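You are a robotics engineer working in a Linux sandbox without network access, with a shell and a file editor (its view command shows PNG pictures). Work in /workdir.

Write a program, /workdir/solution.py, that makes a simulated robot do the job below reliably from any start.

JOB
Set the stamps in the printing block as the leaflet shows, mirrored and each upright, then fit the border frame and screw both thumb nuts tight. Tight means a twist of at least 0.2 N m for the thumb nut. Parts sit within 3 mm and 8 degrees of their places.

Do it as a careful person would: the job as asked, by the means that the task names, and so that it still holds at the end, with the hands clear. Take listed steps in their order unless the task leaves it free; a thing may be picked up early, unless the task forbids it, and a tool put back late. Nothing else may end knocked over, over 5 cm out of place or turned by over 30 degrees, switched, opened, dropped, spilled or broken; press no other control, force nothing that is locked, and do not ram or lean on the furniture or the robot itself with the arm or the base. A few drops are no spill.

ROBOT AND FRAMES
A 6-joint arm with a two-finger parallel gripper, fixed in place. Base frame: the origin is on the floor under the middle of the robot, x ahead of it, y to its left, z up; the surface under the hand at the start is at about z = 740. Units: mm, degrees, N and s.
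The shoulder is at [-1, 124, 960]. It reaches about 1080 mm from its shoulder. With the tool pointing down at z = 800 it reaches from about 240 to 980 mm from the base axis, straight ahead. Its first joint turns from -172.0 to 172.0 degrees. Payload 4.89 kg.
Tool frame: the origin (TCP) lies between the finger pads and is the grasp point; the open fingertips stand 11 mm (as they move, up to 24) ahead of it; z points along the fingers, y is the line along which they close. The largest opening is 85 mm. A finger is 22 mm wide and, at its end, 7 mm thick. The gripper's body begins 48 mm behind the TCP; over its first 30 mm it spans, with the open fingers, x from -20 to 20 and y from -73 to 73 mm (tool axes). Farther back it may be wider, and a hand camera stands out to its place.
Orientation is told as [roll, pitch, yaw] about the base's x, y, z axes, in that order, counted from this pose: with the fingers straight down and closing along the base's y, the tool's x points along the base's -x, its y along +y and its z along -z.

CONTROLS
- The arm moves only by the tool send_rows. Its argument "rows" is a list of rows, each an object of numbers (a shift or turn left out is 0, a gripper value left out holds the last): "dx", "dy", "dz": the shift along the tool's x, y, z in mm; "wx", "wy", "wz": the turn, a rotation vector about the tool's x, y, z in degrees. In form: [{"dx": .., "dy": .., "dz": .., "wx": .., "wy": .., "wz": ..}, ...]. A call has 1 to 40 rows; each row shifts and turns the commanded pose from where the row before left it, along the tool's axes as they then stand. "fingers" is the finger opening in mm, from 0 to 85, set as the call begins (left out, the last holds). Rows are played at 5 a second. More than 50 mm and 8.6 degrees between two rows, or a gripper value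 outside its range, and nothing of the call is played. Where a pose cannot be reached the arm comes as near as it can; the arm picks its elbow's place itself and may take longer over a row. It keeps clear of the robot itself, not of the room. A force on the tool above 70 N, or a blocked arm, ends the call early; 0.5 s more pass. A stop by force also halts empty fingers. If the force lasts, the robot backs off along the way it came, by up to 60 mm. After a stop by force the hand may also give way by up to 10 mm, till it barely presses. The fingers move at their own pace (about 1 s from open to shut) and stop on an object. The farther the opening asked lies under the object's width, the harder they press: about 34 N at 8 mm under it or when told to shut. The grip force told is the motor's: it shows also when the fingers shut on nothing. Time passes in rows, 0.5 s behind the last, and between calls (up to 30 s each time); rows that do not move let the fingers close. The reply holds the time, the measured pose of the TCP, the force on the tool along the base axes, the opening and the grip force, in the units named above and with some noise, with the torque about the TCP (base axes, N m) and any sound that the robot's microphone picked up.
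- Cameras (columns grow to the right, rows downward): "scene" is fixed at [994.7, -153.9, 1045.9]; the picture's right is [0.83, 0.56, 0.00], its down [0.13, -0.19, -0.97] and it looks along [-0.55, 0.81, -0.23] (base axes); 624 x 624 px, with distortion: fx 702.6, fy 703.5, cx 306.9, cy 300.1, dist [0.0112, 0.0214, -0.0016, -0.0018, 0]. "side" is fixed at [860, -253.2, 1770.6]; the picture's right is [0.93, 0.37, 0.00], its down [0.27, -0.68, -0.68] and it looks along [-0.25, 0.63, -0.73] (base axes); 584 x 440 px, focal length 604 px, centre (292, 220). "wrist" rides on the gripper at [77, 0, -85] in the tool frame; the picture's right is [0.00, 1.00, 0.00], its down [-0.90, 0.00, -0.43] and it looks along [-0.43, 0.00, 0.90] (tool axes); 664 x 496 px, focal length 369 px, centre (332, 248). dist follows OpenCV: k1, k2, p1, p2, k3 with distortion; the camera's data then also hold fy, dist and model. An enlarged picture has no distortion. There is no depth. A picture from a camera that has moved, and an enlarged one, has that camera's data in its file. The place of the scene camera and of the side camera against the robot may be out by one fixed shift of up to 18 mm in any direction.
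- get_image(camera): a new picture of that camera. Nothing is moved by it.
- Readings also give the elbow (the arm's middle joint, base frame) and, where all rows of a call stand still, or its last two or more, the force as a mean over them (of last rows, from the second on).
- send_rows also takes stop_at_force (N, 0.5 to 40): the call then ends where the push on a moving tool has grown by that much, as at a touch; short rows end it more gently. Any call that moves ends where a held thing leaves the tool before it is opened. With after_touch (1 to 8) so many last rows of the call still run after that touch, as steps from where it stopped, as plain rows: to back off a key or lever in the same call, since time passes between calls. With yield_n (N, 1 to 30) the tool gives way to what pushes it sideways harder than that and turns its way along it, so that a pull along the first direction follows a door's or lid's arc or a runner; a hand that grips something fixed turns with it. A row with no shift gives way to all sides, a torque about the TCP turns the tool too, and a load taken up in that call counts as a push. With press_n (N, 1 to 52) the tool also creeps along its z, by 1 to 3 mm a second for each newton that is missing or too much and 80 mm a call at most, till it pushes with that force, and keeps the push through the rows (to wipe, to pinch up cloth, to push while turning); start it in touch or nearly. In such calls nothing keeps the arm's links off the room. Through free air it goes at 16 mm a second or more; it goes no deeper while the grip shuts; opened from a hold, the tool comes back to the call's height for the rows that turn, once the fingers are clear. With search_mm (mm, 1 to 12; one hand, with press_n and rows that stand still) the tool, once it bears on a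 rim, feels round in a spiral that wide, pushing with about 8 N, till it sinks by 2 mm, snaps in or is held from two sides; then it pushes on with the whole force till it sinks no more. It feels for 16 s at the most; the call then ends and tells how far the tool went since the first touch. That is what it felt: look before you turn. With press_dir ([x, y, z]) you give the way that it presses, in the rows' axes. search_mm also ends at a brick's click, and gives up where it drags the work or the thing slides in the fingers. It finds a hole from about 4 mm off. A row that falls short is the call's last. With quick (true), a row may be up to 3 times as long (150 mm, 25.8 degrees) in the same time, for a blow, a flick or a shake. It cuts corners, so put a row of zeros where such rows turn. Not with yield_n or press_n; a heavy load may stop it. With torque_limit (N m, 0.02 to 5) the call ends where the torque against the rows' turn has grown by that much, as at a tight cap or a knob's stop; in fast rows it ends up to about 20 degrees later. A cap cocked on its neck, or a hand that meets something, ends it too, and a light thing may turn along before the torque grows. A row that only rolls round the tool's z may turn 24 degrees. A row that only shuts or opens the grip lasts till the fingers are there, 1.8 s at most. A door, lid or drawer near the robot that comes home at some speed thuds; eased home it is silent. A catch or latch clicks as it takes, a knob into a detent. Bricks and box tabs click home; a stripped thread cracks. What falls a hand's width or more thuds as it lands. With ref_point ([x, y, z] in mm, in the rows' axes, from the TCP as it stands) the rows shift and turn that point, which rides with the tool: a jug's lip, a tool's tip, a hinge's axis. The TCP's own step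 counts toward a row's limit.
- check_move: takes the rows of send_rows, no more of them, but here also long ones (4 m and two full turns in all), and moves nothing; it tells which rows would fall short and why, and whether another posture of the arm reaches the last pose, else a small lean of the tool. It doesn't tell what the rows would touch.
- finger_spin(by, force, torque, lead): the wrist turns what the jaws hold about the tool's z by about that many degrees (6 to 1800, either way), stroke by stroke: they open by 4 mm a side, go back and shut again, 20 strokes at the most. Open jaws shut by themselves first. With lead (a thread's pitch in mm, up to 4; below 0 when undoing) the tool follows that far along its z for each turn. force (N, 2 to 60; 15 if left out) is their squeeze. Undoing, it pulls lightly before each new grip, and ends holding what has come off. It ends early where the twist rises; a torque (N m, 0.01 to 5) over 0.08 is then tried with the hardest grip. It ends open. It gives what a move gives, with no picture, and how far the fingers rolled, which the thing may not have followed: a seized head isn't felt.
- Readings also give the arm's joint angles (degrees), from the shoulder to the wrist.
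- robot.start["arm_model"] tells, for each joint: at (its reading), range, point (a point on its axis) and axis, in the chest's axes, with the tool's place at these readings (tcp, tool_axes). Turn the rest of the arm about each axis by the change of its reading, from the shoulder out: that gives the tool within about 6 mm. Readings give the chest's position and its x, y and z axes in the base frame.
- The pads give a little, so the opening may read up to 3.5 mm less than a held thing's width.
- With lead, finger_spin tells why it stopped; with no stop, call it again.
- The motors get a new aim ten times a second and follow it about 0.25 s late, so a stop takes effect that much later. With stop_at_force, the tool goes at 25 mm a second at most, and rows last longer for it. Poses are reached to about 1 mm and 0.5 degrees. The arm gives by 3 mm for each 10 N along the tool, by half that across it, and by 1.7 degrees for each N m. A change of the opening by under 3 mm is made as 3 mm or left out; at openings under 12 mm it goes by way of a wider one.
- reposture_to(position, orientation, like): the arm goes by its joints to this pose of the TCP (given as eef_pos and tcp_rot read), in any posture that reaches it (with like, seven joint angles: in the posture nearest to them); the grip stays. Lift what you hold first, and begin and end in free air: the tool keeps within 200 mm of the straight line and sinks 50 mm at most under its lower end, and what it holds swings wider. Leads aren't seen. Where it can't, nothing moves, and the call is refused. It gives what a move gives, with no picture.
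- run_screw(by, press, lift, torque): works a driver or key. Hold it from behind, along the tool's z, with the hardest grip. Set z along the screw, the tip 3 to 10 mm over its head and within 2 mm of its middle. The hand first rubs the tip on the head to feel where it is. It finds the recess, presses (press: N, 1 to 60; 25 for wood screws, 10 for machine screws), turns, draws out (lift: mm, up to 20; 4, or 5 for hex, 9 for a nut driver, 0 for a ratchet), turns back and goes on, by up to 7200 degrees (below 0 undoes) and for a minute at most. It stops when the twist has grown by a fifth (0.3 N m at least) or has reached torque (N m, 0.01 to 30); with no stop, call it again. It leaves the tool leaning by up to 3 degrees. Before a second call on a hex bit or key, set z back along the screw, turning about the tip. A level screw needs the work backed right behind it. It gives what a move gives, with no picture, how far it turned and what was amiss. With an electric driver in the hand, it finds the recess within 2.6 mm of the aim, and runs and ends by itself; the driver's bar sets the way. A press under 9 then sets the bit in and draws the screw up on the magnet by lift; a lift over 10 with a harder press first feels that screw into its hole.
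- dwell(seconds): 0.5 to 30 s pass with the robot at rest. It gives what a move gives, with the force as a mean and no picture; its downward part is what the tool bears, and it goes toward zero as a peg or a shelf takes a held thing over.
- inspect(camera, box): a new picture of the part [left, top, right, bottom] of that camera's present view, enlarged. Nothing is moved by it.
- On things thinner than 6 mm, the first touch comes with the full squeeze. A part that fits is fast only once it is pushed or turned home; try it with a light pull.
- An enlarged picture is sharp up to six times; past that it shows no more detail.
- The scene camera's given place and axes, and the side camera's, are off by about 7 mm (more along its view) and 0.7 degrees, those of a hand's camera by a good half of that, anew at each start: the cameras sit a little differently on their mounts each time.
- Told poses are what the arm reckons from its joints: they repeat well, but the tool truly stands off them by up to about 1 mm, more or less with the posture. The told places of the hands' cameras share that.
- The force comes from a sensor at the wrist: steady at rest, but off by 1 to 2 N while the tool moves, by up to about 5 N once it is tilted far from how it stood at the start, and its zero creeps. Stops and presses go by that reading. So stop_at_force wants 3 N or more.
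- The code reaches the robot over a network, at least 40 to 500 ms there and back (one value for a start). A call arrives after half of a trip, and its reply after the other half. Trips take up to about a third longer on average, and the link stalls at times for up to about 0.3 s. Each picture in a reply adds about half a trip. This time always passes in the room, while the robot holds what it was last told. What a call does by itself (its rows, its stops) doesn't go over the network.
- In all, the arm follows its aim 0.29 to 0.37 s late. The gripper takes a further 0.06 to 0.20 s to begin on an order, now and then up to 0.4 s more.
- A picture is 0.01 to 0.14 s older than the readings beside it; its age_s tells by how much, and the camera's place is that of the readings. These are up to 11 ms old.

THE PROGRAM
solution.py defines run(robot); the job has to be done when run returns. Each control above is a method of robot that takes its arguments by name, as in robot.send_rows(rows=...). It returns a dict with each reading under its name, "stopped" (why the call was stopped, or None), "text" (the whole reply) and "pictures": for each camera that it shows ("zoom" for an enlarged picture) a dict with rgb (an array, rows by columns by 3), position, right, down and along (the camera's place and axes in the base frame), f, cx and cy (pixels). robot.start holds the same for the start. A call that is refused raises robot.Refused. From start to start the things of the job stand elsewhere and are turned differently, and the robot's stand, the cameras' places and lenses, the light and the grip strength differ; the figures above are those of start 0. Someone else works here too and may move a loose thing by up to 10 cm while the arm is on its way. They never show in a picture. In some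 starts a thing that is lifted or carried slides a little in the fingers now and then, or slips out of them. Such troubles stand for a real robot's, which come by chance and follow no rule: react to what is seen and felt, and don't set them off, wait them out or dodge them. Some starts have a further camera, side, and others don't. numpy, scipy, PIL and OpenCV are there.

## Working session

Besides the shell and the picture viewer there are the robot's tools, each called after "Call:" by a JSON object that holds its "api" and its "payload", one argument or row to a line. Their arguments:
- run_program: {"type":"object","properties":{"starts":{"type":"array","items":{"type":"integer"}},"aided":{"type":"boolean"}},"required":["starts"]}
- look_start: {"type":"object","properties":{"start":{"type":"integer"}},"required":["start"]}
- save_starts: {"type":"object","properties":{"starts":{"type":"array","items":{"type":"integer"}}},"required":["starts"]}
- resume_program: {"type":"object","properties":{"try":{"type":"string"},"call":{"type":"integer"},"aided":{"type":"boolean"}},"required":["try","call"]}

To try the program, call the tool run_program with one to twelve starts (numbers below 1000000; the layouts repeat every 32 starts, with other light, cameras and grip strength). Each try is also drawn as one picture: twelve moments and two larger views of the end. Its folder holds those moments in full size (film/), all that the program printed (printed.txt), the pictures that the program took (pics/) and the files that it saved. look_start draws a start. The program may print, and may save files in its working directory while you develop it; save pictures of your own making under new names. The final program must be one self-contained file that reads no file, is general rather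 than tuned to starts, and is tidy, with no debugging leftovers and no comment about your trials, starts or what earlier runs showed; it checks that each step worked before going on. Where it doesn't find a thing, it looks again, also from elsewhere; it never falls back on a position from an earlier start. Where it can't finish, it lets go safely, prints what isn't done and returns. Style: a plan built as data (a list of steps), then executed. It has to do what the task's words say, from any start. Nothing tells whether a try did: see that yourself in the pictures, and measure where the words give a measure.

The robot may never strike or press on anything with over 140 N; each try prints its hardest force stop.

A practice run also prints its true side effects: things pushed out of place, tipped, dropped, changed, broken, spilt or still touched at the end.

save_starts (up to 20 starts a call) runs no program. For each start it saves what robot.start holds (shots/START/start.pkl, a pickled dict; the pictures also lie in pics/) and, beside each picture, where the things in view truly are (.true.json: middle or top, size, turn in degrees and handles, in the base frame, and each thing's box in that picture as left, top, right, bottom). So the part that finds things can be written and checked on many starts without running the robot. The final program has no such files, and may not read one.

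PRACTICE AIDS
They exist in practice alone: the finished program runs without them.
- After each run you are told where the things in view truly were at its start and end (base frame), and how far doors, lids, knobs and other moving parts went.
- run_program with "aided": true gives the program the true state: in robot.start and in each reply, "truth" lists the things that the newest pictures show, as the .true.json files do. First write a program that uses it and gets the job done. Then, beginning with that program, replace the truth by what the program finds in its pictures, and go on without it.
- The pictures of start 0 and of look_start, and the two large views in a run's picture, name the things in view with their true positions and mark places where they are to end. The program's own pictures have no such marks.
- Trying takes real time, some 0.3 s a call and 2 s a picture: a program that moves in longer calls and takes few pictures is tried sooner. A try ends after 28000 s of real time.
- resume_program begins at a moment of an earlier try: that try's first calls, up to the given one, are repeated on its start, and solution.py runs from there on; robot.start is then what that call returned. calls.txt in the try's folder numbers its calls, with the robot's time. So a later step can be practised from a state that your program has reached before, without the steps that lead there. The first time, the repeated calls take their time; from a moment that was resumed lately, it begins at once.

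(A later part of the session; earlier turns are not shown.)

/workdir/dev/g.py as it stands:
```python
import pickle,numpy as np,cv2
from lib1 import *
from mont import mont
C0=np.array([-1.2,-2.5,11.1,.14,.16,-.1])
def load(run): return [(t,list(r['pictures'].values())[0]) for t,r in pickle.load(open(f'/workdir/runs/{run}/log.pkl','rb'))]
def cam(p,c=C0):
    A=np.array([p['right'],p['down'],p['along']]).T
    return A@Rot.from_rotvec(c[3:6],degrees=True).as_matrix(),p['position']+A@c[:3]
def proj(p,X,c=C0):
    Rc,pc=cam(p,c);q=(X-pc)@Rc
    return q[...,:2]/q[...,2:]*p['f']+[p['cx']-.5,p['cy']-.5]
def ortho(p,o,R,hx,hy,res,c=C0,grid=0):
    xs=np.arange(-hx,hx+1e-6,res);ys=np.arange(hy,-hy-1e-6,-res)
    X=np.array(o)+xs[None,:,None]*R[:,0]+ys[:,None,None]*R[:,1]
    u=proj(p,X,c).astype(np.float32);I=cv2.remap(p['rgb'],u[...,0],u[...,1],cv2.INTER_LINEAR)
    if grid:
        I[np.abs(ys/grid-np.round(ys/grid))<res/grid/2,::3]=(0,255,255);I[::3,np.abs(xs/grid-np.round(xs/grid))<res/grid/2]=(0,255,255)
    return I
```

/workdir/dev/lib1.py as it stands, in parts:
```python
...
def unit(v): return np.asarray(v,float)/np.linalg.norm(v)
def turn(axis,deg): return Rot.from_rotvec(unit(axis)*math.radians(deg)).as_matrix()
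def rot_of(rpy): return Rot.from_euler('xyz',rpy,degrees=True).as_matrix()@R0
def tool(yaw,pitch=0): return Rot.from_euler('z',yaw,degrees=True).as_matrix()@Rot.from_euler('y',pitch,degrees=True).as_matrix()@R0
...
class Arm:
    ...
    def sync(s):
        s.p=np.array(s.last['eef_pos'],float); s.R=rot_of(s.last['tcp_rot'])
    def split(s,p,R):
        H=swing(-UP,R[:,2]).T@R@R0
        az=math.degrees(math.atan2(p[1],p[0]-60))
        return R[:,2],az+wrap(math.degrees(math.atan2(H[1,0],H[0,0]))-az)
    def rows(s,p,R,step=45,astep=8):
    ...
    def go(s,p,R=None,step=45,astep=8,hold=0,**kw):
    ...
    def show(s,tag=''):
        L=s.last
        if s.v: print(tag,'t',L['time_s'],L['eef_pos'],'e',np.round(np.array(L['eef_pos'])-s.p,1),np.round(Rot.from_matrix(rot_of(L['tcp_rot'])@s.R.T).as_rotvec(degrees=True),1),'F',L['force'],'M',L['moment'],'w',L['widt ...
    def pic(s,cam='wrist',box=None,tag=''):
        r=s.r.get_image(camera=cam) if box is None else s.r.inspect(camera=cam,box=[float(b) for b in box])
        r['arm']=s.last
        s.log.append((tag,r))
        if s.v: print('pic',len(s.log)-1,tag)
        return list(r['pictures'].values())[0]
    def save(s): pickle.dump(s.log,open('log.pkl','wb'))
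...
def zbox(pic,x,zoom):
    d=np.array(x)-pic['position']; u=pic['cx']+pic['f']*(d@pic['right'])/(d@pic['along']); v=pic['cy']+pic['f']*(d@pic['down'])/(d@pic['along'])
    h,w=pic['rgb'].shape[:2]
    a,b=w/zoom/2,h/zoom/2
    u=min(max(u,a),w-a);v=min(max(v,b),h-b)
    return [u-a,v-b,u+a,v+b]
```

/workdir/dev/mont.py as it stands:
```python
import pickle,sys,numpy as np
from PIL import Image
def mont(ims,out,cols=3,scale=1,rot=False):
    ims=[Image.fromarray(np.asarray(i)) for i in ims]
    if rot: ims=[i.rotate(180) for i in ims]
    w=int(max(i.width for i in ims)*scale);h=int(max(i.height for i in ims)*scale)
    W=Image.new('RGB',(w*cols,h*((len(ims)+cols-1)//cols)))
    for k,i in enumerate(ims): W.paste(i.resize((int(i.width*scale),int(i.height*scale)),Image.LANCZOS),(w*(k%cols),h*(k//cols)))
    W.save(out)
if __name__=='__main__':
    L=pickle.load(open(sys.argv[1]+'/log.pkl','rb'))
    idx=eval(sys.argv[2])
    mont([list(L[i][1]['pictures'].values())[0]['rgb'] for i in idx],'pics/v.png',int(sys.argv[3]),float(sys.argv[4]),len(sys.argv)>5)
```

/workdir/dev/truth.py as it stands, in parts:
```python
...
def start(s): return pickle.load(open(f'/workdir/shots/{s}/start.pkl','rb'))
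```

View /workdir/pics/v.png

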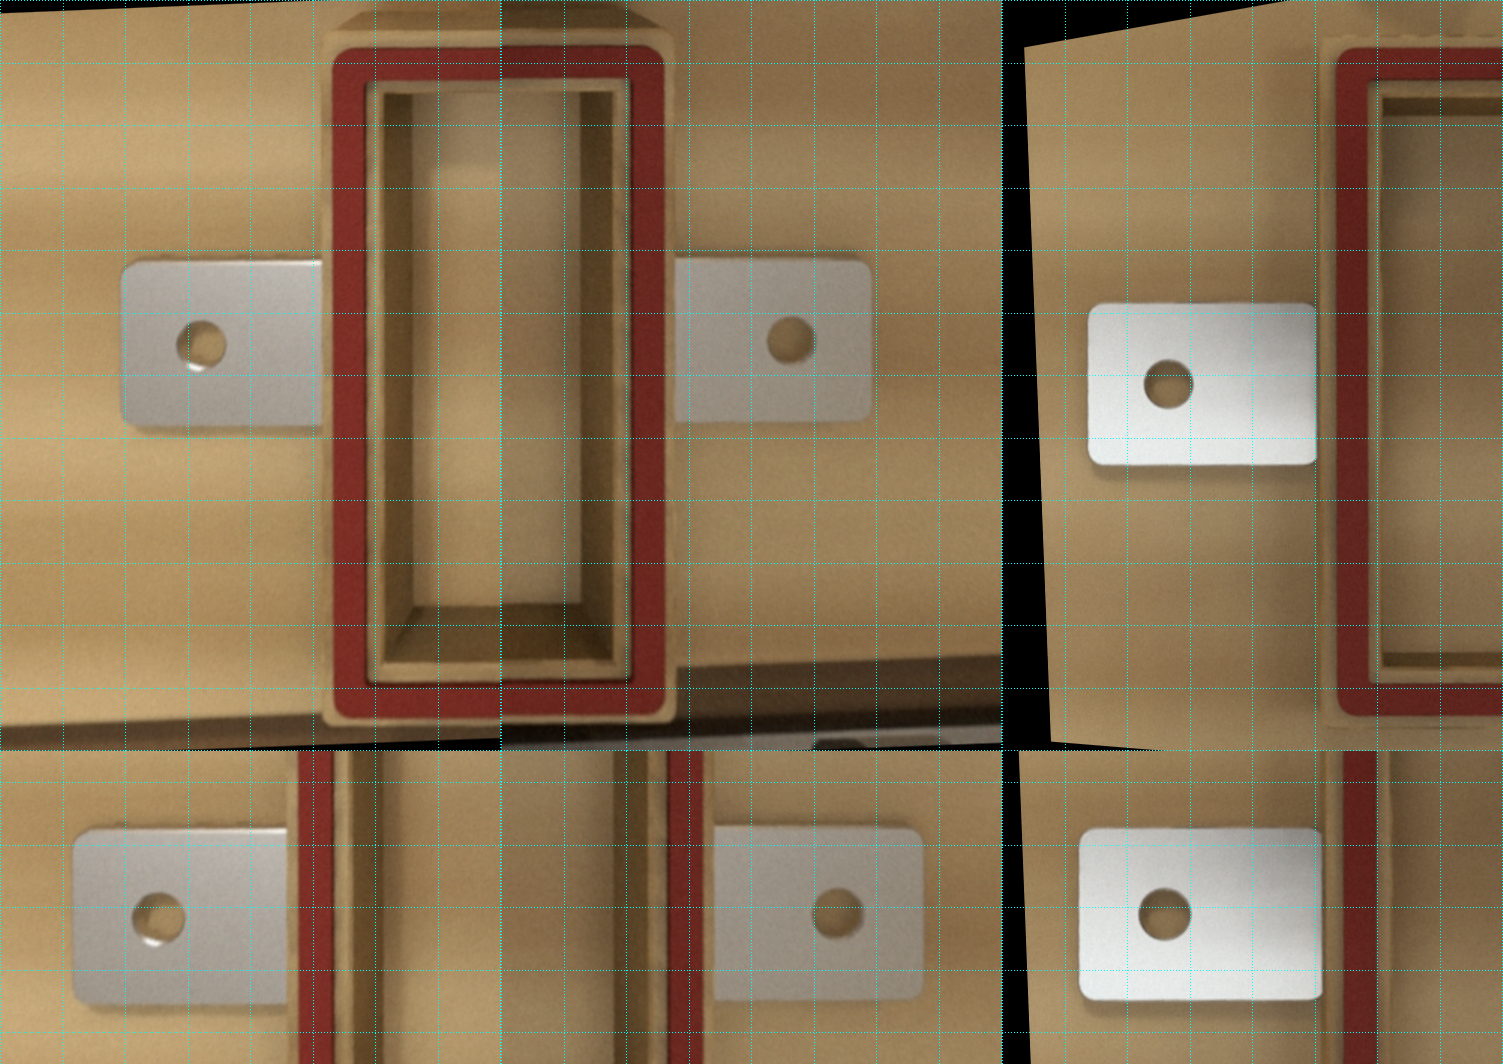

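```bash
cd /workdir/dev
python3 - <<'E'
from g import *
from scipy.optimize import least_squares
L=load('007_start0')
cs=[]
for i in(13,15,17,19):
    p=L[i][1];I=p['rgb'].astype(float);m=(I.sum(2)<150).astype(np.uint8)
    n,lab,st,cen=cv2.connectedComponentsWithStats(m);k=1+np.argmax(st[1:,4]);cs.append((p,cen[k]));print(cen[k],st[k,4])
r=least_squares(lambda x:np.concatenate([proj(p,x)-c for p,c in cs]),[786,363,765.]);print(r.x,r.fun.round(1))
N=r.x
p=L[19][1];Rc,pc=cam(p);d=pc-N;d[2]=0;d=unit(d);R=np.c_[np.cross(UP,d),UP,d]
ims=[ortho(p,[N[0],N[1],757],R,20,20,.08,grid=2),ortho(L[13][1],N,np.eye(3),20,20,.08,grid=2)]
L6=load('006_start0')
p=L6[17][1];Rs=turn(UP,-139+90)
ims.append(ortho(p,[224,789,758],Rs,20,20,.08,grid=2))
cv2.imwrite('../pics/v.png',np.hstack(ims)[...,::-1])
E
cd ..; cat dev/lib1.py > solution.py; cat >> solution.py <<'E'
def run(robot):
    a=Arm(robot)
    B=np.array([496.6,525,762.]); RB=turn(UP,-45)
    def blk(x,y,z=0): return B+RB@[x,y,z]
    def feel(z,f=4):
        a.go([a.p[0],a.p[1],z],stop_at_force=f,step=1.5)
    for w in (18,30,50):
        a.v=False; a.go([620,420,790],tool(-45),fingers=w,hold=2); a.v=True
        feel(755,3)
    a.v=False
    RF=turn(UP,133.2); G=np.array([632.6,668.6,0])+RF@[0,51,0]
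    a.go([620,420,830],fingers=24); a.go([G[0],G[1],830],tool(-46.8),hold=2); a.v=True
    feel(776); a.go(a.p,fingers=0,hold=2); a.go(a.p+[0,0,40],hold=3)
    a.pic(tag='fheld')
    T=blk(0,-51)
    a.go([T[0],T[1],816],tool(-45),step=25,hold=3)
    a.pic(tag='fover'); a.pic('side',zbox(robot.start['pictures']['side'] if 'side' in robot.start['pictures'] else a.pic('side'),B,3.5),tag='s')
    feel(785); a.pic(tag='fin')
    a.go(a.p,fingers=18,hold=2); a.go(a.p+[0,0,50],hold=2); a.pic(tag='fout')
    a.v=False
    a.go([785.5,363,830],tool(45),fingers=40,hold=2); a.v=True
    feel(779); a.go(a.p,fingers=10,hold=2); a.go(a.p+[0,0,50],hold=3)
    p=a.pic(tag='nheld'); a.pic(box=zbox(p,a.p+[0,0,-20],4),tag='nz')
    T=blk(119.3,0)
    a.go([T[0],T[1],820],tool(45),hold=3); p=a.pic(tag='nover'); a.pic(box=zbox(p,a.p+[0,0,-30],4),tag='nz')
    feel(790,3); a.pic(box=zbox(p,[T[0],T[1],795],4),tag='nz')
    for i in range(5):
        a.last=robot.finger_spin(by=1080,force=20,torque=0.3,lead=1.0); a.sync(); a.show('spin'); print(a.last['text'].split('chest axes')[1][50:])
        a.pic(box=zbox(p,[T[0],T[1],795],4),tag='nz')
        if a.last['stopped']: break
    a.go(a.p+[0,0,50],hold=2); a.pic(tag='end')
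    a.save()
E
```

```text
[337.54849138 241.84353448] 4640
[ 63.07599675 471.98763222] 6145
[415.67582544 287.85107366] 4331
[270.02831403 101.81359931] 4662
[779.72544007 351.48089038 764.85934011] [ -42.4  -75.4  120.  -163.2   46.6  -76.4  -38.6  160.9]
```

View /workdir/pics/v.png

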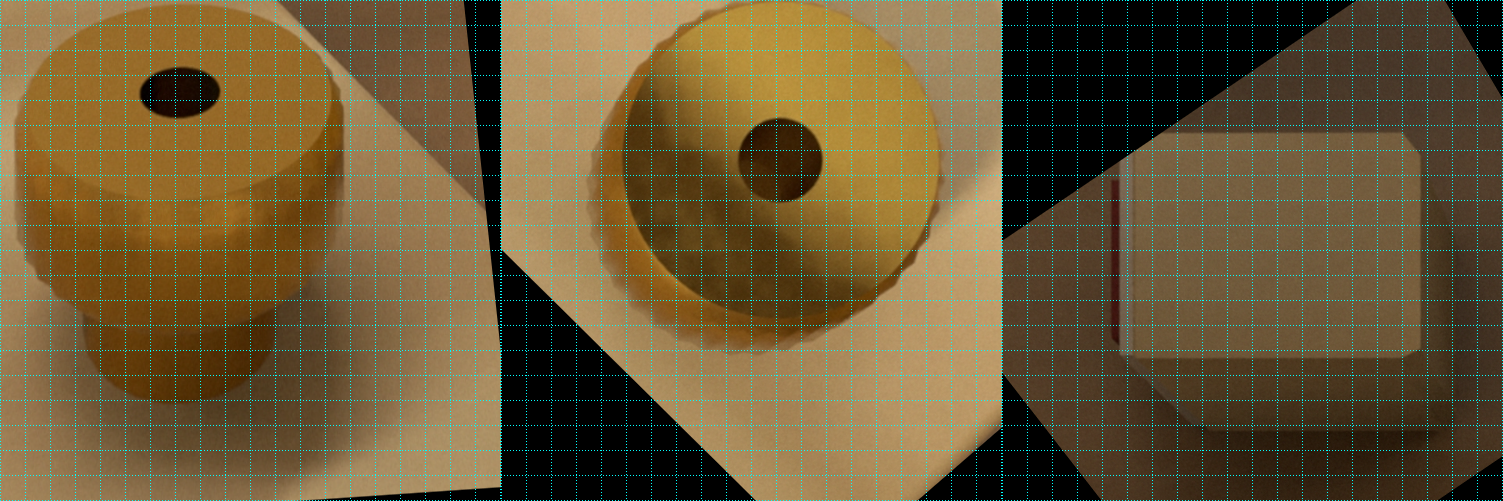

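Call:
{"api": "resume_program", "payload": {
  "try": "runs/007_start0",
  "call": 64
}}

```text
start 0: the program ran to its end; ended at 185 s after 36 calls; force stops 0; side effects: none; picture: runs/008_start0/film.png
truly, at the start (base frame, mm): printing block middle [496.0, 525.0, 761.0], turned -45.0 degrees; letter y stamp middle [797.0, 312.0, 753.0], turned -46.0 degrees; letter o stamp middle [316.0, 612.0, 761.0], turned 84.0 degrees; letter u stamp middle [747.0, 287.0, 761.0], turned 134.0 degrees; flower stamp middle [377.0, 690.0, 761.0], turned 148.0 degrees; letter a stamp middle [471.0, 744.0, 761.0], turned -93.0 degrees; letter r stamp middle [687.0, 445.0, 761.0], turned -34.0 degrees; letter e stamp middle [616.0, 545.0, 761.0], turned 15.0 degrees; letter i stamp middle [853.0, 410.0, 761.0], turned 71.0 degrees; letter n stamp middle [708.0, 375.0, 761.0], turned 124.0 degrees; letter v stamp middle [382.0, 888.0, 761.0], turned -124.0 degrees; letter i stamp middle [312.0, 779.0, 761.0], turned 59.0 degrees; letter t stamp middle [224.0, 789.0, 749.0], turned -139.0 degrees; letter e stamp middle [262.0, 623.0, 749.0], turned 137.0 degrees; letter d stamp middle [749.0, 458.0, 761.0], turned 57.0 degrees; border frame middle [632.0, 669.0, 756.0], turned 133.0 degrees
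truly, at the end (base frame, mm): printing block middle [496.0, 525.0, 761.0], turned -45.0 degrees; letter y stamp middle [797.0, 312.0, 753.0], turned -46.0 degrees; letter o stamp middle [316.0, 612.0, 761.0], turned 84.0 degrees; letter u stamp middle [747.0, 287.0, 761.0], turned 134.0 degrees; flower stamp middle [377.0, 689.0, 761.0], turned 148.0 degrees; letter a stamp middle [471.0, 744.0, 761.0], turned -93.0 degrees; letter r stamp middle [480.0, 569.0, 767.0], turned -45.0 degrees; letter e stamp middle [616.0, 545.0, 761.0], turned 15.0 degrees; letter i stamp middle [853.0, 410.0, 761.0], turned 71.0 degrees; letter n stamp middle [708.0, 375.0, 761.0], turned 124.0 degrees; letter v stamp middle [382.0, 888.0, 761.0], turned -124.0 degrees; letter i stamp middle [312.0, 779.0, 761.0], turned 59.0 degrees; letter t stamp middle [224.0, 789.0, 749.0], turned -139.0 degrees; letter e stamp middle [262.0, 623.0, 749.0], turned 137.0 degrees; letter d stamp middle [749.0, 458.0, 761.0], turned 57.0 degrees; border frame middle [496.0, 525.0, 771.0], turned 135.0 degrees
nded pose now lies on the row's line, as far along as the tool got
 t 111.2 [619.9, 420.4, 768.9] e [-0.1  0.4 13.9] [-0.2 -0.1 -0.2] F [-0.7, -1.0, 1.3] M [0.14, -0.08, 0.01] w 49.6 0.0 stopped in row 16: the force on the tool changed by as much as was asked; the commanded pose now lies on the row's line, as far along as the tool got
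 t 122.7 [595.4, 633.5, 777.1] e [-0.  -0.2  1.1] [ 0.3  0.1 -0. ] F [0.2, -0.6, 1.0] M [0.08, 0.03, 0.0] w 23.7 0.1 
 t 124.5 [595.4, 633.5, 777.3] e [-0.  -0.2  1.3] [ 0.3  0.1 -0. ] F [0.0, -0.6, 1.1] M [0.09, 0.02, 0.0] w 10.0 33.6 
 t 126.2 [595.3, 633.3, 816.8] e [-0.1 -0.4  0.8] [0.2 0.2 0. ] F [-0.5, -0.6, -0.9] M [0.04, -0.05, -0.01] w 10.0 34.4 
pic 0 fheld
 t 129.5 [460.5, 488.4, 816.0] e [-0.  -0.5  0. ] [ 0.1 -0.2 -0.3] F [0.1, -0.5, 0.5] M [0.02, 0.06, 0.0] w 10.0 33.8 
pic 1 fover
pic 2 
pic 3 s
 t 134.8 [460.2, 488.4, 792.3] e [-0.3 -0.5  7.3] [ 0.4  0.1 -0.2] F [0.1, -0.4, 1.3] M [0.05, -0.03, 0.01] w 10.0 34.2 stopped in row 19: the force on the tool changed by as much as was asked; the commanded pose now lies on the row's line, as far along as the tool got
pic 4 fin
 t 136.7 [460.2, 488.4, 792.2] e [ 0.   0.  -0.1] [0. 0. 0.] F [-0.2, -0.7, 1.1] M [0.08, -0.02, -0.01] w 18.1 0.1 
 t 138.3 [460.5, 488.5, 842.2] e [ 0.3  0.1 -0.1] [0. 0. 0.] F [-0.5, -0.3, 0.1] M [0.03, -0.06, -0.02] w 18.1 0.0 
pic 5 fout
 t 149.9 [787.0, 364.1, 779.4] e [1.5 1.1 0.4] [-0.3 -0.   0.2] F [0.2, -0.4, 1.9] M [0.04, 0.04, 0.0] w 40.0 0.2 
 t 151.9 [787.0, 364.1, 779.4] e [1.5 1.1 0.4] [-0.3 -0.   0.2] F [0.2, -0.4, 2.4] M [0.02, 0.0, 0.0] w 26.3 33.4 
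 t 153.8 [786.6, 364.8, 829.6] e [1.1 1.8 0.6] [-0.3 -0.   0.2] F [0.7, -0.6, 0.2] M [0.07, 0.09, 0.0] w 26.3 34.3 
pic 6 nheld
pic 7 nz
 t 156.7 [581.6, 441.6, 820.5] e [0.6 1.  0.5] [-0.3 -0.   0.2] F [0.2, -0.1, 0.4] M [0.03, 0.03, 0.0] w 26.3 34.1 
pic 8 nover
pic 9 nz
 t 160.5 [582.1, 441.7, 805.4] e [ 1.1  1.1 15.4] [-0.3 -0.   0.2] F [-0.4, -0.1, 1.1] M [-0.02, -0.05, 0.01] w 26.3 33.6 stopped in row 12: the force on the tool changed by as much as was asked; the commanded pose now lies on the row's line, as far along as the tool got
pic 10 nz
spin t 182.8 [581.6, 441.8, 802.6] e [0. 0. 0.] [0. 0. 0.] F [-0.2, -0.2, 0.8] M [0.01, -0.04, 0.0] w 0.0 27.3 the grip shut on nothing
0]]
fingers rolled: 170.0
strokes: 2
stopped: the grip shut on nothing
pic 11 nz
 t 184.7 [581.9, 442.0, 852.7] e [0.3 0.2 0.1] [0. 0. 0.] F [-0.5, -0.9, 0.8] M [0.1, -0.06, 0.0] w 0.0 27.8 
pic 12 end
```

```bash
cd /workdir; head -3 runs/008_start0/printed.txt | cut -c1-130; python3 dev/mont.py runs/008_start0 "[1,4,8,9,10,12]" 3 0.85
```

```text
 t 100.8 [620.4, 420.6, 772.2] e [ 0.4  0.6 17.2] [0.1 0.1 0.3] F [0.6, -0.5, 1.5] M [0.05, 0.09, 0.01] w 18.1 0.0 stopped in row 
 t 105.9 [620.1, 419.3, 771.5] e [ 0.1 -0.7 16.5] [-0.2 -0.1 -0.2] F [0.8, -0.6, 2.0] M [0.07, 0.13, 0.01] w 30.0 0.1 stopped in r
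 t 111.2 [619.9, 420.4, 768.9] e [-0.1  0.4 13.9] [-0.2 -0.1 -0.2] F [-0.7, -1.0, 1.3] M [0.14, -0.08, 0.01] w 49.6 0.0 stopped in
```

View /workdir/pics/v.png

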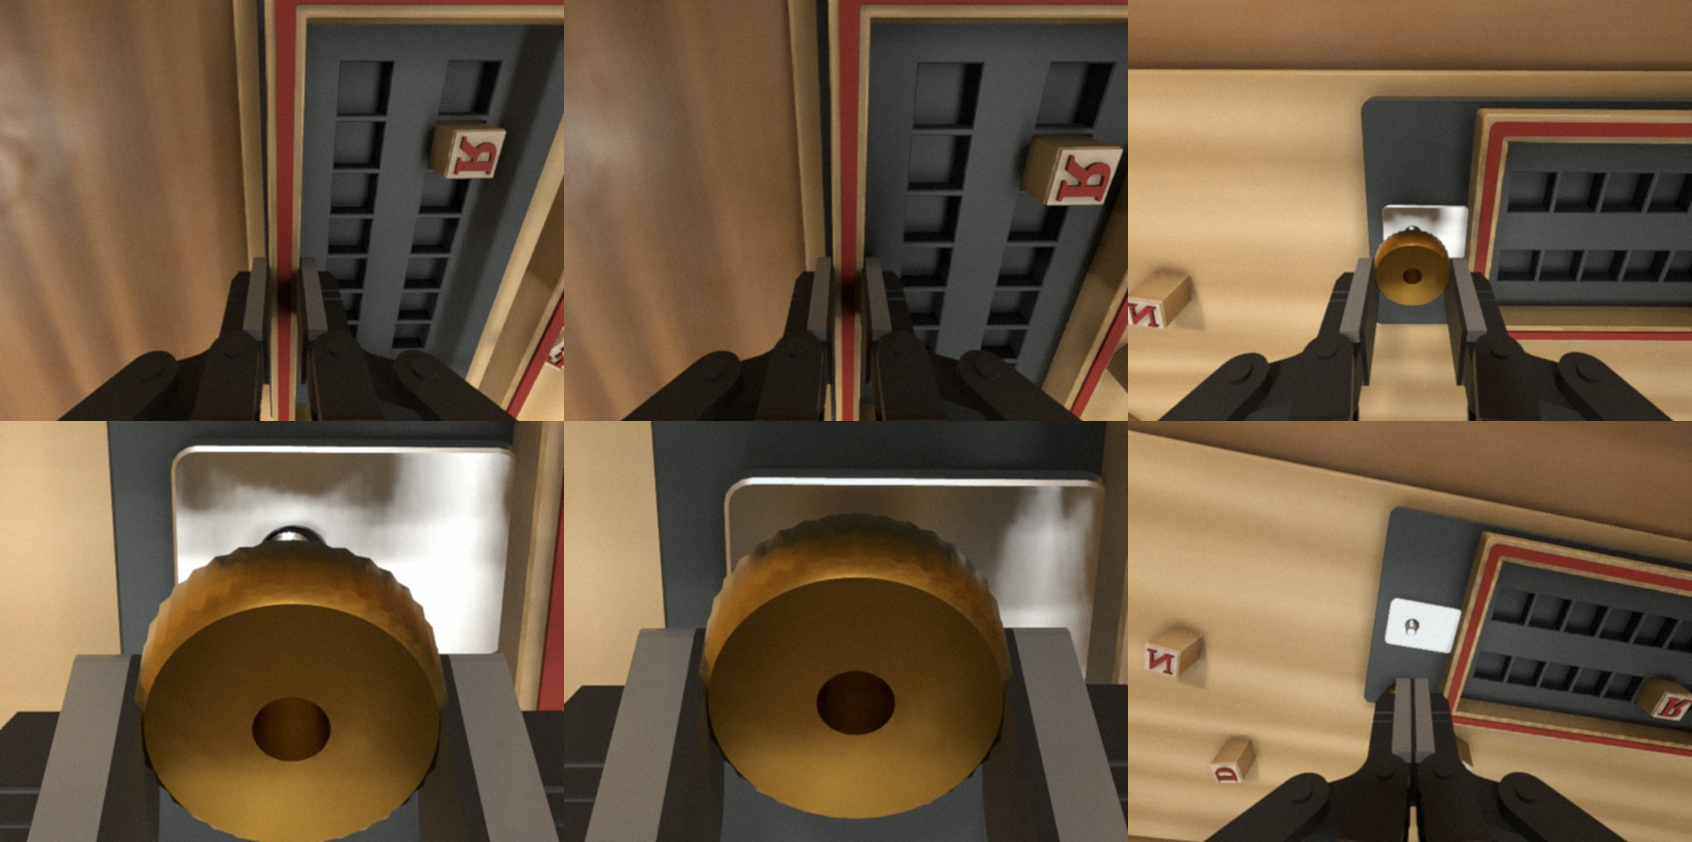

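```bash
cd /workdir/dev
python3 - <<'E'
from g import *
from scipy.optimize import least_squares
L=load('007_start0')
cs=[]
for i in(13,15,17,19):
    p=L[i][1];I=p['rgb'].astype(float);m=cv2.morphologyEx((I.sum(2)<110).astype(np.uint8),cv2.MORPH_OPEN,np.ones((5,5)))
    n,lab,st,cen=cv2.connectedComponentsWithStats(m)
    k=1+np.argmin(np.linalg.norm(cen[1:]-[332,248],axis=1));cs.append((p,cen[k]));print(cen[k],st[k,4])
r=least_squares(lambda x:np.concatenate([proj(p,x)-c for p,c in cs]),[786,363,765.],loss='cauchy',f_scale=5);print(r.x,r.fun.round(1))
N=r.x
ims=[]
for i in (13,17,19):
    p=L[i][1];I=p['rgb'].copy();a=np.linspace(0,2*np.pi,60);c=np.c_[np.cos(a),np.sin(a),0*a]
    for rad,z in((3.25,0),(12.4,0),(13.2,-1),(13.2,-9),(7.5,-19),(7.5,-10)):
        for u in proj(p,N+rad*c+[0,0,z]): cv2.circle(I,tuple(np.round(u).astype(int).tolist()),1,(0,255,255) if z>-15 else (255,0,0),-1)
    ims.append(I)
mont(ims,'../pics/v.png',3,.9)
E
```

```text
[337.54134929 247.79434168] 3676
[257.01731602 304.34944685] 4158
[415.99643053 292.20977485] 3642
[301.36885246 316.07078987] 2684
[781.29854135 358.0601027  767.73075385] [ 1.  -1.4  1.4 -0.2  0.5 -3.5  0.9  2.5]
```

View /workdir/pics/v.png

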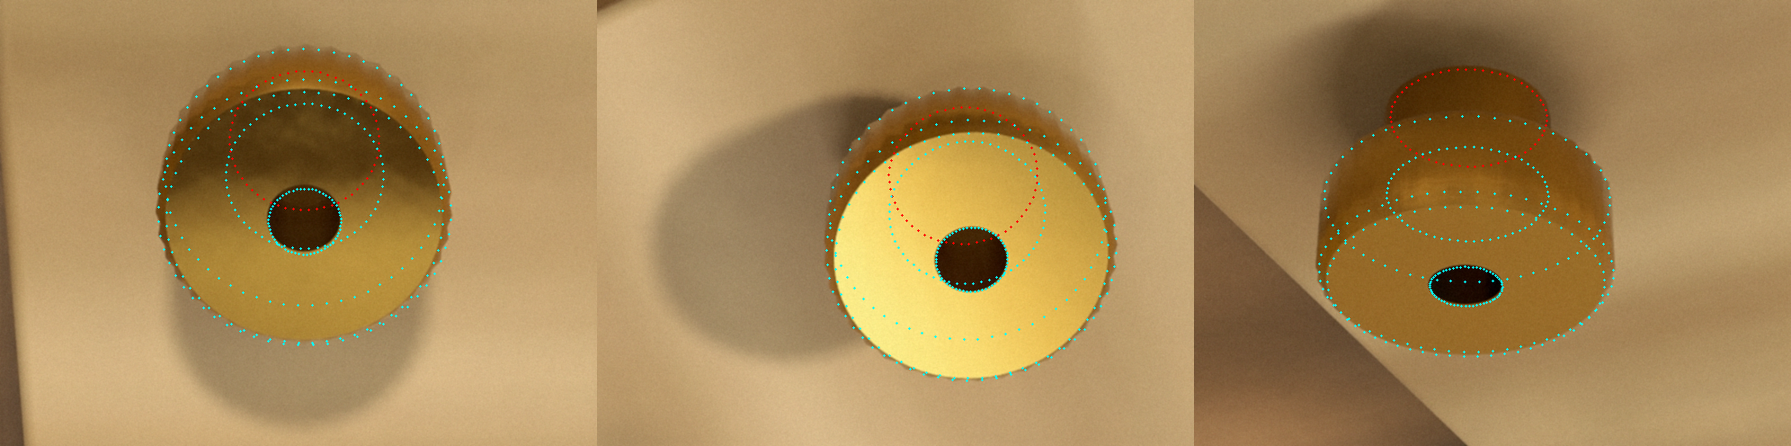

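```bash
cd /workdir
cat runs/008_start0/calls.txt | sed -n '80,90p'
cat >> dev/lib1.py <<'E'
def servo(a,p,R,tol=.25,n=5):
    a.go(p,R,hold=1)
    for i in range(n):
        e=p-np.array(a.last['eef_pos']); w=Rot.from_matrix(rot_of(a.last['tcp_rot']).T@R).as_rotvec(degrees=True)
        if np.linalg.norm(e[:2])<tol and np.linalg.norm(w)<.3: break
        a.last=a.r.send_rows(rows=[dict(zip(('dx','dy','dz','wx','wy','wz'),map(float,[*(R.T@e),*w]))),{}]); a.show('servo')
E
cat dev/lib1.py > solution.py; cat >> solution.py <<'E'
def run(robot):
    a=Arm(robot)
    B=np.array([496.9,524.9,762.]); RB=turn(UP,-45)
    def blk(x,y,z=0): return B+RB@[x,y,z]
    def feel(z,f=4):
        a.go([a.p[0],a.p[1],z],stop_at_force=f,step=1.5)
    a.v=False
    a.go([781.3,358.1,830],tool(45),fingers=40,hold=2); a.v=True
    servo(a,np.array([781.3,358.1,780]),tool(45)); a.go(a.p,fingers=10,hold=2); a.go(a.p+[0,0,50],hold=3)
    p=a.pic(tag='nheld'); a.pic(box=zbox(p,a.p+[0,0,-20],4),tag='nz')
    T=blk(119.3,0)
    a.go([T[0],T[1],820],tool(45)); servo(a,np.array([T[0],T[1],809]),tool(45)); p=a.pic(tag='nover'); a.pic(box=zbox(p,a.p+[0,0,-30],4),tag='nz')
    feel(790,3); a.pic(box=zbox(p,[T[0],T[1],795],4),tag='nz')
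    for i in range(6):
        a.last=robot.finger_spin(by=1080,force=20,torque=0.3,lead=1.0); a.sync(); a.show('spin'); print(a.last['text'].split('chest axes')[1][50:])
        a.pic(box=zbox(p,[T[0],T[1],795],4),tag='nz')
        if a.last['stopped']: break
    a.go(a.p+[0,0,50],hold=2); a.pic(tag='end')
    a.save()
E
```

```text
80 130.3 s inspect
81 134.8 s send_rows
82 135.0 s get_image
83 136.7 s send_rows
84 138.3 s send_rows
85 138.5 s get_image
86 142.2 s send_rows
87 149.9 s send_rows
88 151.9 s send_rows
89 153.8 s send_rows
90 153.9 s get_image
```

Call:
{"api": "resume_program", "payload": {
  "try": "runs/008_start0",
  "call": 84
}}

```text
start 0: the program ran to its end; ended at 335 s after 30 calls; force stops 0; side effects: none; picture: runs/009_start0/film.png
truly, at the start (base frame, mm): printing block middle [496.0, 525.0, 761.0], turned -45.0 degrees; letter y stamp middle [797.0, 312.0, 753.0], turned -46.0 degrees; letter o stamp middle [316.0, 612.0, 761.0], turned 84.0 degrees; letter u stamp middle [747.0, 287.0, 761.0], turned 134.0 degrees; flower stamp middle [377.0, 690.0, 761.0], turned 148.0 degrees; letter a stamp middle [471.0, 744.0, 761.0], turned -93.0 degrees; letter r stamp middle [687.0, 445.0, 761.0], turned -34.0 degrees; letter e stamp middle [616.0, 545.0, 761.0], turned 15.0 degrees; letter i stamp middle [853.0, 410.0, 761.0], turned 71.0 degrees; letter n stamp middle [708.0, 375.0, 761.0], turned 124.0 degrees; letter v stamp middle [382.0, 888.0, 761.0], turned -124.0 degrees; letter i stamp middle [312.0, 779.0, 761.0], turned 59.0 degrees; letter t stamp middle [224.0, 789.0, 749.0], turned -139.0 degrees; letter e stamp middle [262.0, 623.0, 749.0], turned 137.0 degrees; letter d stamp middle [749.0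, 458.0, 761.0], turned 57.0 degrees; border frame middle [632.0, 669.0, 756.0], turned 133.0 degrees
truly, at the end (base frame, mm): printing block middle [496.0, 525.0, 761.0], turned -45.0 degrees; letter y stamp middle [797.0, 312.0, 753.0], turned -46.0 degrees; letter o stamp middle [316.0, 612.0, 761.0], turned 84.0 degrees; letter u stamp middle [747.0, 286.0, 761.0], turned 134.0 degrees; flower stamp middle [377.0, 689.0, 761.0], turned 148.0 degrees; letter a stamp middle [471.0, 744.0, 761.0], turned -93.0 degrees; letter r stamp middle [480.0, 569.0, 767.0], turned -45.0 degrees; letter e stamp middle [616.0, 545.0, 761.0], turned 15.0 degrees; letter i stamp middle [853.0, 410.0, 761.0], turned 71.0 degrees; letter n stamp middle [708.0, 375.0, 761.0], turned 124.0 degrees; letter v stamp middle [382.0, 888.0, 761.0], turned -124.0 degrees; letter i stamp middle [312.0, 779.0, 761.0], turned 59.0 degrees; letter t stamp middle [224.0, 789.0, 749.0], turned -139.0 degrees; letter e stamp middle [262.0, 623.0, 749.0], turned 137.0 degrees; letter d stamp middle [749.0, 458.0, 761.0], turned 57.0 degrees; border frame middle [495.0, 525.0, 771.0], turned 135.0 degrees
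9, 780.2] e [ 0.5 -0.2  0.2] [ 0.4 -0.1 -0.1] F [-0.4, 0.0, 1.1] M [-0.01, -0.04, -0.01] w 40.0 0.0 
servo t 148.2 [781.2, 358.7, 780.0] e [-0.1  0.6  0. ] [-0.3  0.  -0.1] F [0.3, -0.8, 0.3] M [0.1, 0.05, -0.01] w 40.0 0.0 
servo t 149.5 [780.4, 358.0, 780.1] e [-0.9 -0.1  0.1] [ 0.1  0.3 -0.1] F [0.7, -0.8, 1.1] M [0.09, 0.11, -0.01] w 40.0 0.1 
 t 151.5 [780.4, 358.0, 780.0] e [-0.9 -0.1  0. ] [ 0.1  0.3 -0.1] F [0.6, -0.6, 1.3] M [0.08, 0.12, -0.01] w 26.3 33.5 
 t 153.3 [780.7, 357.4, 830.4] e [-0.6 -0.7  0.4] [ 0.1  0.3 -0.1] F [0.1, -0.6, -0.5] M [0.07, 0.01, -0.02] w 26.3 33.2 
pic 0 nheld
pic 1 nz
 t 156.6 [581.4, 439.8, 820.1] e [ 0.1 -0.7  0.1] [ 0.1  0.3 -0.1] F [0.6, -0.2, 0.7] M [0.01, 0.08, 0.02] w 26.3 33.8 
 t 157.9 [582.0, 439.1, 809.5] e [ 0.7 -1.4  0.5] [ 0.1  0.3 -0.1] F [0.0, -0.4, 0.2] M [0.04, 0.01, 0.01] w 26.3 34.0 
servo t 160.0 [580.8, 440.8, 809.2] e [-0.5  0.3  0.2] [ 0.  -0.4  0.4] F [0.4, -1.0, -0.1] M [0.13, 0.06, 0.0] w 26.3 33.8 
servo t 161.2 [580.8, 440.9, 809.0] e [-0.5  0.4  0. ] [ 0.1  0.4 -0.2] F [-0.3, -0.8, 0.3] M [0.09, -0.03, -0.01] w 26.3 34.3 
servo t 162.5 [581.2, 440.1, 808.7] e [-0.1 -0.4 -0.3] [-0.  -0.3 -0.2] F [0.1, -0.3, 0.8] M [0.03, 0.04, -0.01] w 26.3 34.0 
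servo t 163.7 [581.4, 441.7, 808.8] e [ 0.1  1.2 -0.2] [-0.3  0.1  0.3] F [-0.1, -0.1, 0.1] M [0.01, -0.03, -0.01] w 26.3 33.7 
servo t 164.9 [581.3, 440.3, 809.7] e [ 0.  -0.2  0.7] [-0.  -0.3 -0.2] F [-0.7, -0.2, 0.2] M [0.02, -0.1, -0.01] w 26.3 33.8 
pic 2 nover
pic 3 nz
 t 167.3 [580.7, 440.5, 804.1] e [-0.6 -0.  14.1] [-0.  -0.3 -0.2] F [-0.1, -0.1, 1.4] M [0.04, 0.01, 0.02] w 26.3 33.9 stopped in row 6: the force on the tool changed by as much as was asked; the commanded pose now lies on the row's line, as far along as the tool got
pic 4 nz
spin t 233.3 [580.5, 440.9, 802.8] e [0. 0. 0.] [0. 0. 0.] F [-0.6, -0.2, 0.4] M [0.02, -0.1, -0.01] w 40.3 0.1 
0]]
fingers rolled: 1070.0
strokes: 7
pic 5 nz
spin t 297.9 [580.6, 440.4, 802.4] e [0. 0. 0.] [0. 0. 0.] F [0.0, 0.1, 0.6] M [-0.04, 0.0, 0.0] w 39.2 0.1 
0]]
fingers rolled: 900.0
strokes: 6
pic 6 nz
spin t 333.0 [580.8, 440.6, 803.6] e [0. 0. 0.] [0. 0. 0.] F [-0.3, -0.6, 0.3] M [0.07, -0.05, -0.01] w 39.2 0.0 the twist at the wrist rose to the torque asked for
0]]
fingers rolled: 202.0
strokes: 4
stopped: the twist at the wrist rose to the torque asked for
pic 7 nz
 t 335.0 [580.6, 440.5, 853.5] e [-0.2 -0.1 -0.1] [0. 0. 0.] F [-0.3, -0.3, 0.0] M [0.02, -0.06, -0.03] w 39.6 0.0 
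pic 8 end
```

```bash
cd /workdir
python3 dev/mont.py runs/009_start0 "[3,4,5,6,7,8]" 3 0.7; cd dev; python3 - <<'E'
from g import *
from scipy.optimize import least_squares
L=load('009_start0')
S=np.array([496.9,524.9,762.])+turn(UP,-45)@[119.3,0,0]
for i in(4,5,6,7):
    p=L[i][1];I=p['rgb'].astype(float);m=cv2.morphologyEx(((I[...,0]<90)&(I[...,0]>2.*I[...,1])).astype(np.uint8),cv2.MORPH_OPEN,np.ones((7,7)))
    n,lab,st,cen=cv2.connectedComponentsWithStats(m)
    if n<2: continue
    k=1+np.argmin(np.linalg.norm(cen[1:]-[332,330],axis=1))
    r=least_squares(lambda z:proj(p,S+[0,0,z[0]])-cen[k],[20.]);print(i,cen[k],st[k,4],r.x,r.fun)
E
```

```text
5 [344.03875546 324.6334607 ] 3664 [25.98315894] [-4.2399476   0.18804315]
6 [335.5 323.5] 80 [25.96848002] [ 5.48183626 -0.10304921]
7 [314.76470588 276.29411765] 119 [21.59244023] [20.75026781  0.17587689]
```

View /workdir/pics/v.png

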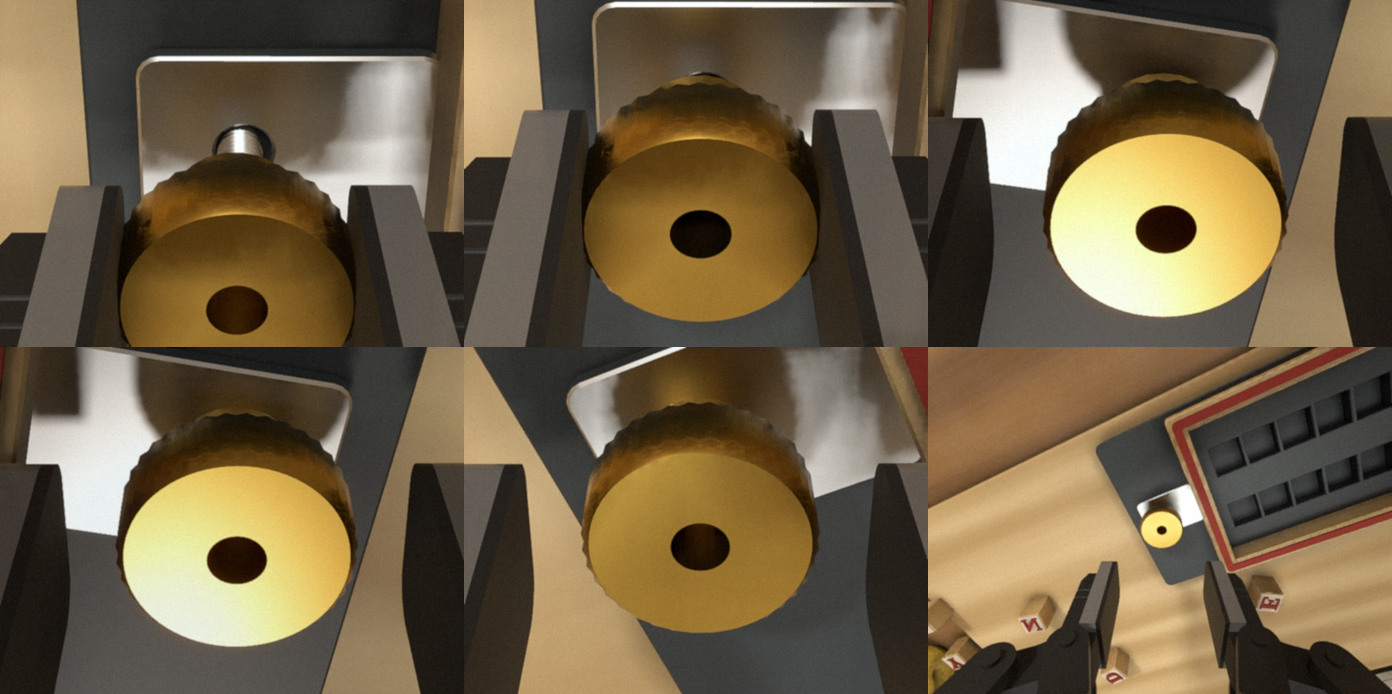

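```bash
cd /workdir
cat dev/lib1.py > solution.py; cat >> solution.py <<'E'
def run(robot):
    a=Arm(robot); a.v=False
    for P in([360,330,900],[360,330,1100]):
        a.go(P,tool(45,-65),hold=4); a.pic(tag='wall')
    a.go([480,480,900],tool(45))
    out=[]
    rng=np.random.default_rng(0)
    for T,yaw in(([500,520,830],-45),([400,400,830],100)):
      T=np.array(T,float);R=tool(yaw)
      for k in range(14):
        o=rng.normal(size=3)*[25,25,0]+[0,0,30]
        a.go(T+o,tool(yaw+rng.normal()*10))
        if k<7: rows=a.rows(T+[0,0,8],R); a.p=T+[0,0,8];a.R=R; rows+=a.rows(T,R,4)
        else:
            R1=turn([1,1,1],1.5)@R; rows=a.rows(T+[3,-3,8],R1); a.p=T+[3,-3,8];a.R=R1; rows+=[{}]+a.rows(T,R,4)
        a.p=T;a.R=R
        a.last=robot.send_rows(rows=rows+[{}])
        print(k,np.round(np.array(a.last['eef_pos'])-T,1),np.round(Rot.from_matrix(rot_of(a.last['tcp_rot'])@R.T).as_rotvec(degrees=True),1),end='; ')
      print()
    a.save()
E
```

```text
(no output)
```

Call:
{"api": "run_program", "payload": {
  "starts": [0]
}}

```text
start 0: the program ran to its end; ended at 103 s after 61 calls; force stops 0; side effects: none; picture: runs/010_start0/film.png
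truly, at the start (base frame, mm): printing block middle [496.0, 525.0, 761.0], turned -45.0 degrees; letter y stamp middle [797.0, 312.0, 753.0], turned -46.0 degrees; letter o stamp middle [316.0, 612.0, 761.0], turned 84.0 degrees; letter u stamp middle [747.0, 287.0, 761.0], turned 134.0 degrees; flower stamp middle [377.0, 690.0, 761.0], turned 148.0 degrees; letter a stamp middle [471.0, 744.0, 761.0], turned -93.0 degrees; letter r stamp middle [687.0, 445.0, 761.0], turned -34.0 degrees; letter e stamp middle [616.0, 545.0, 761.0], turned 15.0 degrees; letter i stamp middle [853.0, 410.0, 761.0], turned 71.0 degrees; letter n stamp middle [708.0, 375.0, 761.0], turned 124.0 degrees; letter v stamp middle [382.0, 888.0, 761.0], turned -124.0 degrees; letter i stamp middle [312.0, 779.0, 761.0], turned 59.0 degrees; letter t stamp middle [224.0, 789.0, 749.0], turned -139.0 degrees; letter e stamp middle [262.0, 623.0, 749.0], turned 137.0 degrees; letter d stamp middle [749.0, 458.0, 761.0], turned 57.0 degrees; border frame middle [632.0, 669.0, 756.0], turned 133.0 degrees
truly, at the end (base frame, mm): printing block middle [496.0, 525.0, 761.0], turned -45.0 degrees; letter y stamp middle [797.0, 312.0, 753.0], turned -46.0 degrees; letter o stamp middle [316.0, 612.0, 761.0], turned 84.0 degrees; letter u stamp middle [747.0, 287.0, 761.0], turned 134.0 degrees; flower stamp middle [377.0, 690.0, 761.0], turned 148.0 degrees; letter a stamp middle [471.0, 744.0, 761.0], turned -93.0 degrees; letter r stamp middle [687.0, 445.0, 761.0], turned -34.0 degrees; letter e stamp middle [616.0, 545.0, 761.0], turned 15.0 degrees; letter i stamp middle [853.0, 410.0, 761.0], turned 71.0 degrees; letter n stamp middle [708.0, 375.0, 761.0], turned 124.0 degrees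; letter v stamp middle [382.0, 888.0, 761.0], turned -124.0 degrees; letter i stamp middle [312.0, 779.0, 761.0], turned 59.0 degrees; letter t stamp middle [224.0, 789.0, 749.0], turned -139.0 degrees; letter e stamp middle [262.0, 623.0, 749.0], turned 137.0 degrees; letter d stamp middle [749.0, 458.0, 761.0], turned 57.0 degrees; border frame middle [632.0, 669.0, 756.0], turned 133.0 degrees
0 [ -3.3 -16.8  -6. ] [-2.3 11.7 -3.7]; 1 [ -4.1 -16.4  -6.2] [-2.3 11.7 -3.7]; 2 [ -4.2 -16.   -6.1] [-2.3 11.7 -3.7]; 3 [ -4.  -16.5  -6.4] [-2.1 11.7 -3.7]; 4 [ -3.8 -16.5  -6.2] [-2.1 11.5 -3.5]; 5 [ -4.2 -16.6  -6.1] [-2.2 11.5 -3.6]; 6 [ -4.2 -16.5  -5.9] [-2.2 11.6 -3.9]; 7 [ -4.  -16.7  -6. ] [-2.3 11.7 -3.6]; 8 [ -4.  -17.1  -6.1] [-2.1 11.8 -3.8]; 9 [ -4.4 -16.1  -6.3] [-2.1 11.8 -3.7]; 10 [ -4.2 -16.4  -6.1] [-2.3 11.7 -3.5]; 11 [ -4.3 -17.   -5.9] [-2.3 11.7 -3.5]; 12 [ -4.3 -16.6  -5.8] [-2.1 11.6 -3.5]; 13 [ -4.4 -17.   -5.8] [-2.2 11.7 -3.7]; 
0 [-9.3 -9.5 19.9] [-2.  11.5 -3.8]; 1 [-9.9 -9.4 19.3] [-2.2 11.5 -3.6]; 2 [-9.3 -9.1 20.3] [-2.2 11.6 -3.9]; 3 [-9.8 -9.  19.3] [-2.  11.6 -3.9]; 4 [-10.2  -9.3  19.5] [-2.3 11.6 -4. ]; 5 [-9.7 -9.1 19.9] [-2.3 11.7 -3.7]; 6 [-9.7 -9.4 19.6] [-2.1 11.4 -3.8]; 7 [-9.6 -9.3 19.8] [-2.3 11.8 -4. ]; 8 [-10.3  -9.4  19.6] [-2.1 11.6 -3.8]; 9 [-9.8 -9.7 19.9] [-2.1 11.8 -4. ]; 10 [-10.3  -9.3  20.1] [-2.1 11.6 -3.9]; 11 [-9.8 -9.6 20.2] [-2.3 11.6 -3.8]; 12 [-10.1 -10.1  20. ] [-2.2 11.6 -3.7]; 13 [-10.  -10.   19.7] [-2.2 11.8 -3.7];
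```

```bash
cd /workdir; python3 dev/mont.py $(ls -d runs/*_start0 | tail -1) "[0,1]" 2 1 r
```

```text
(no output)
```

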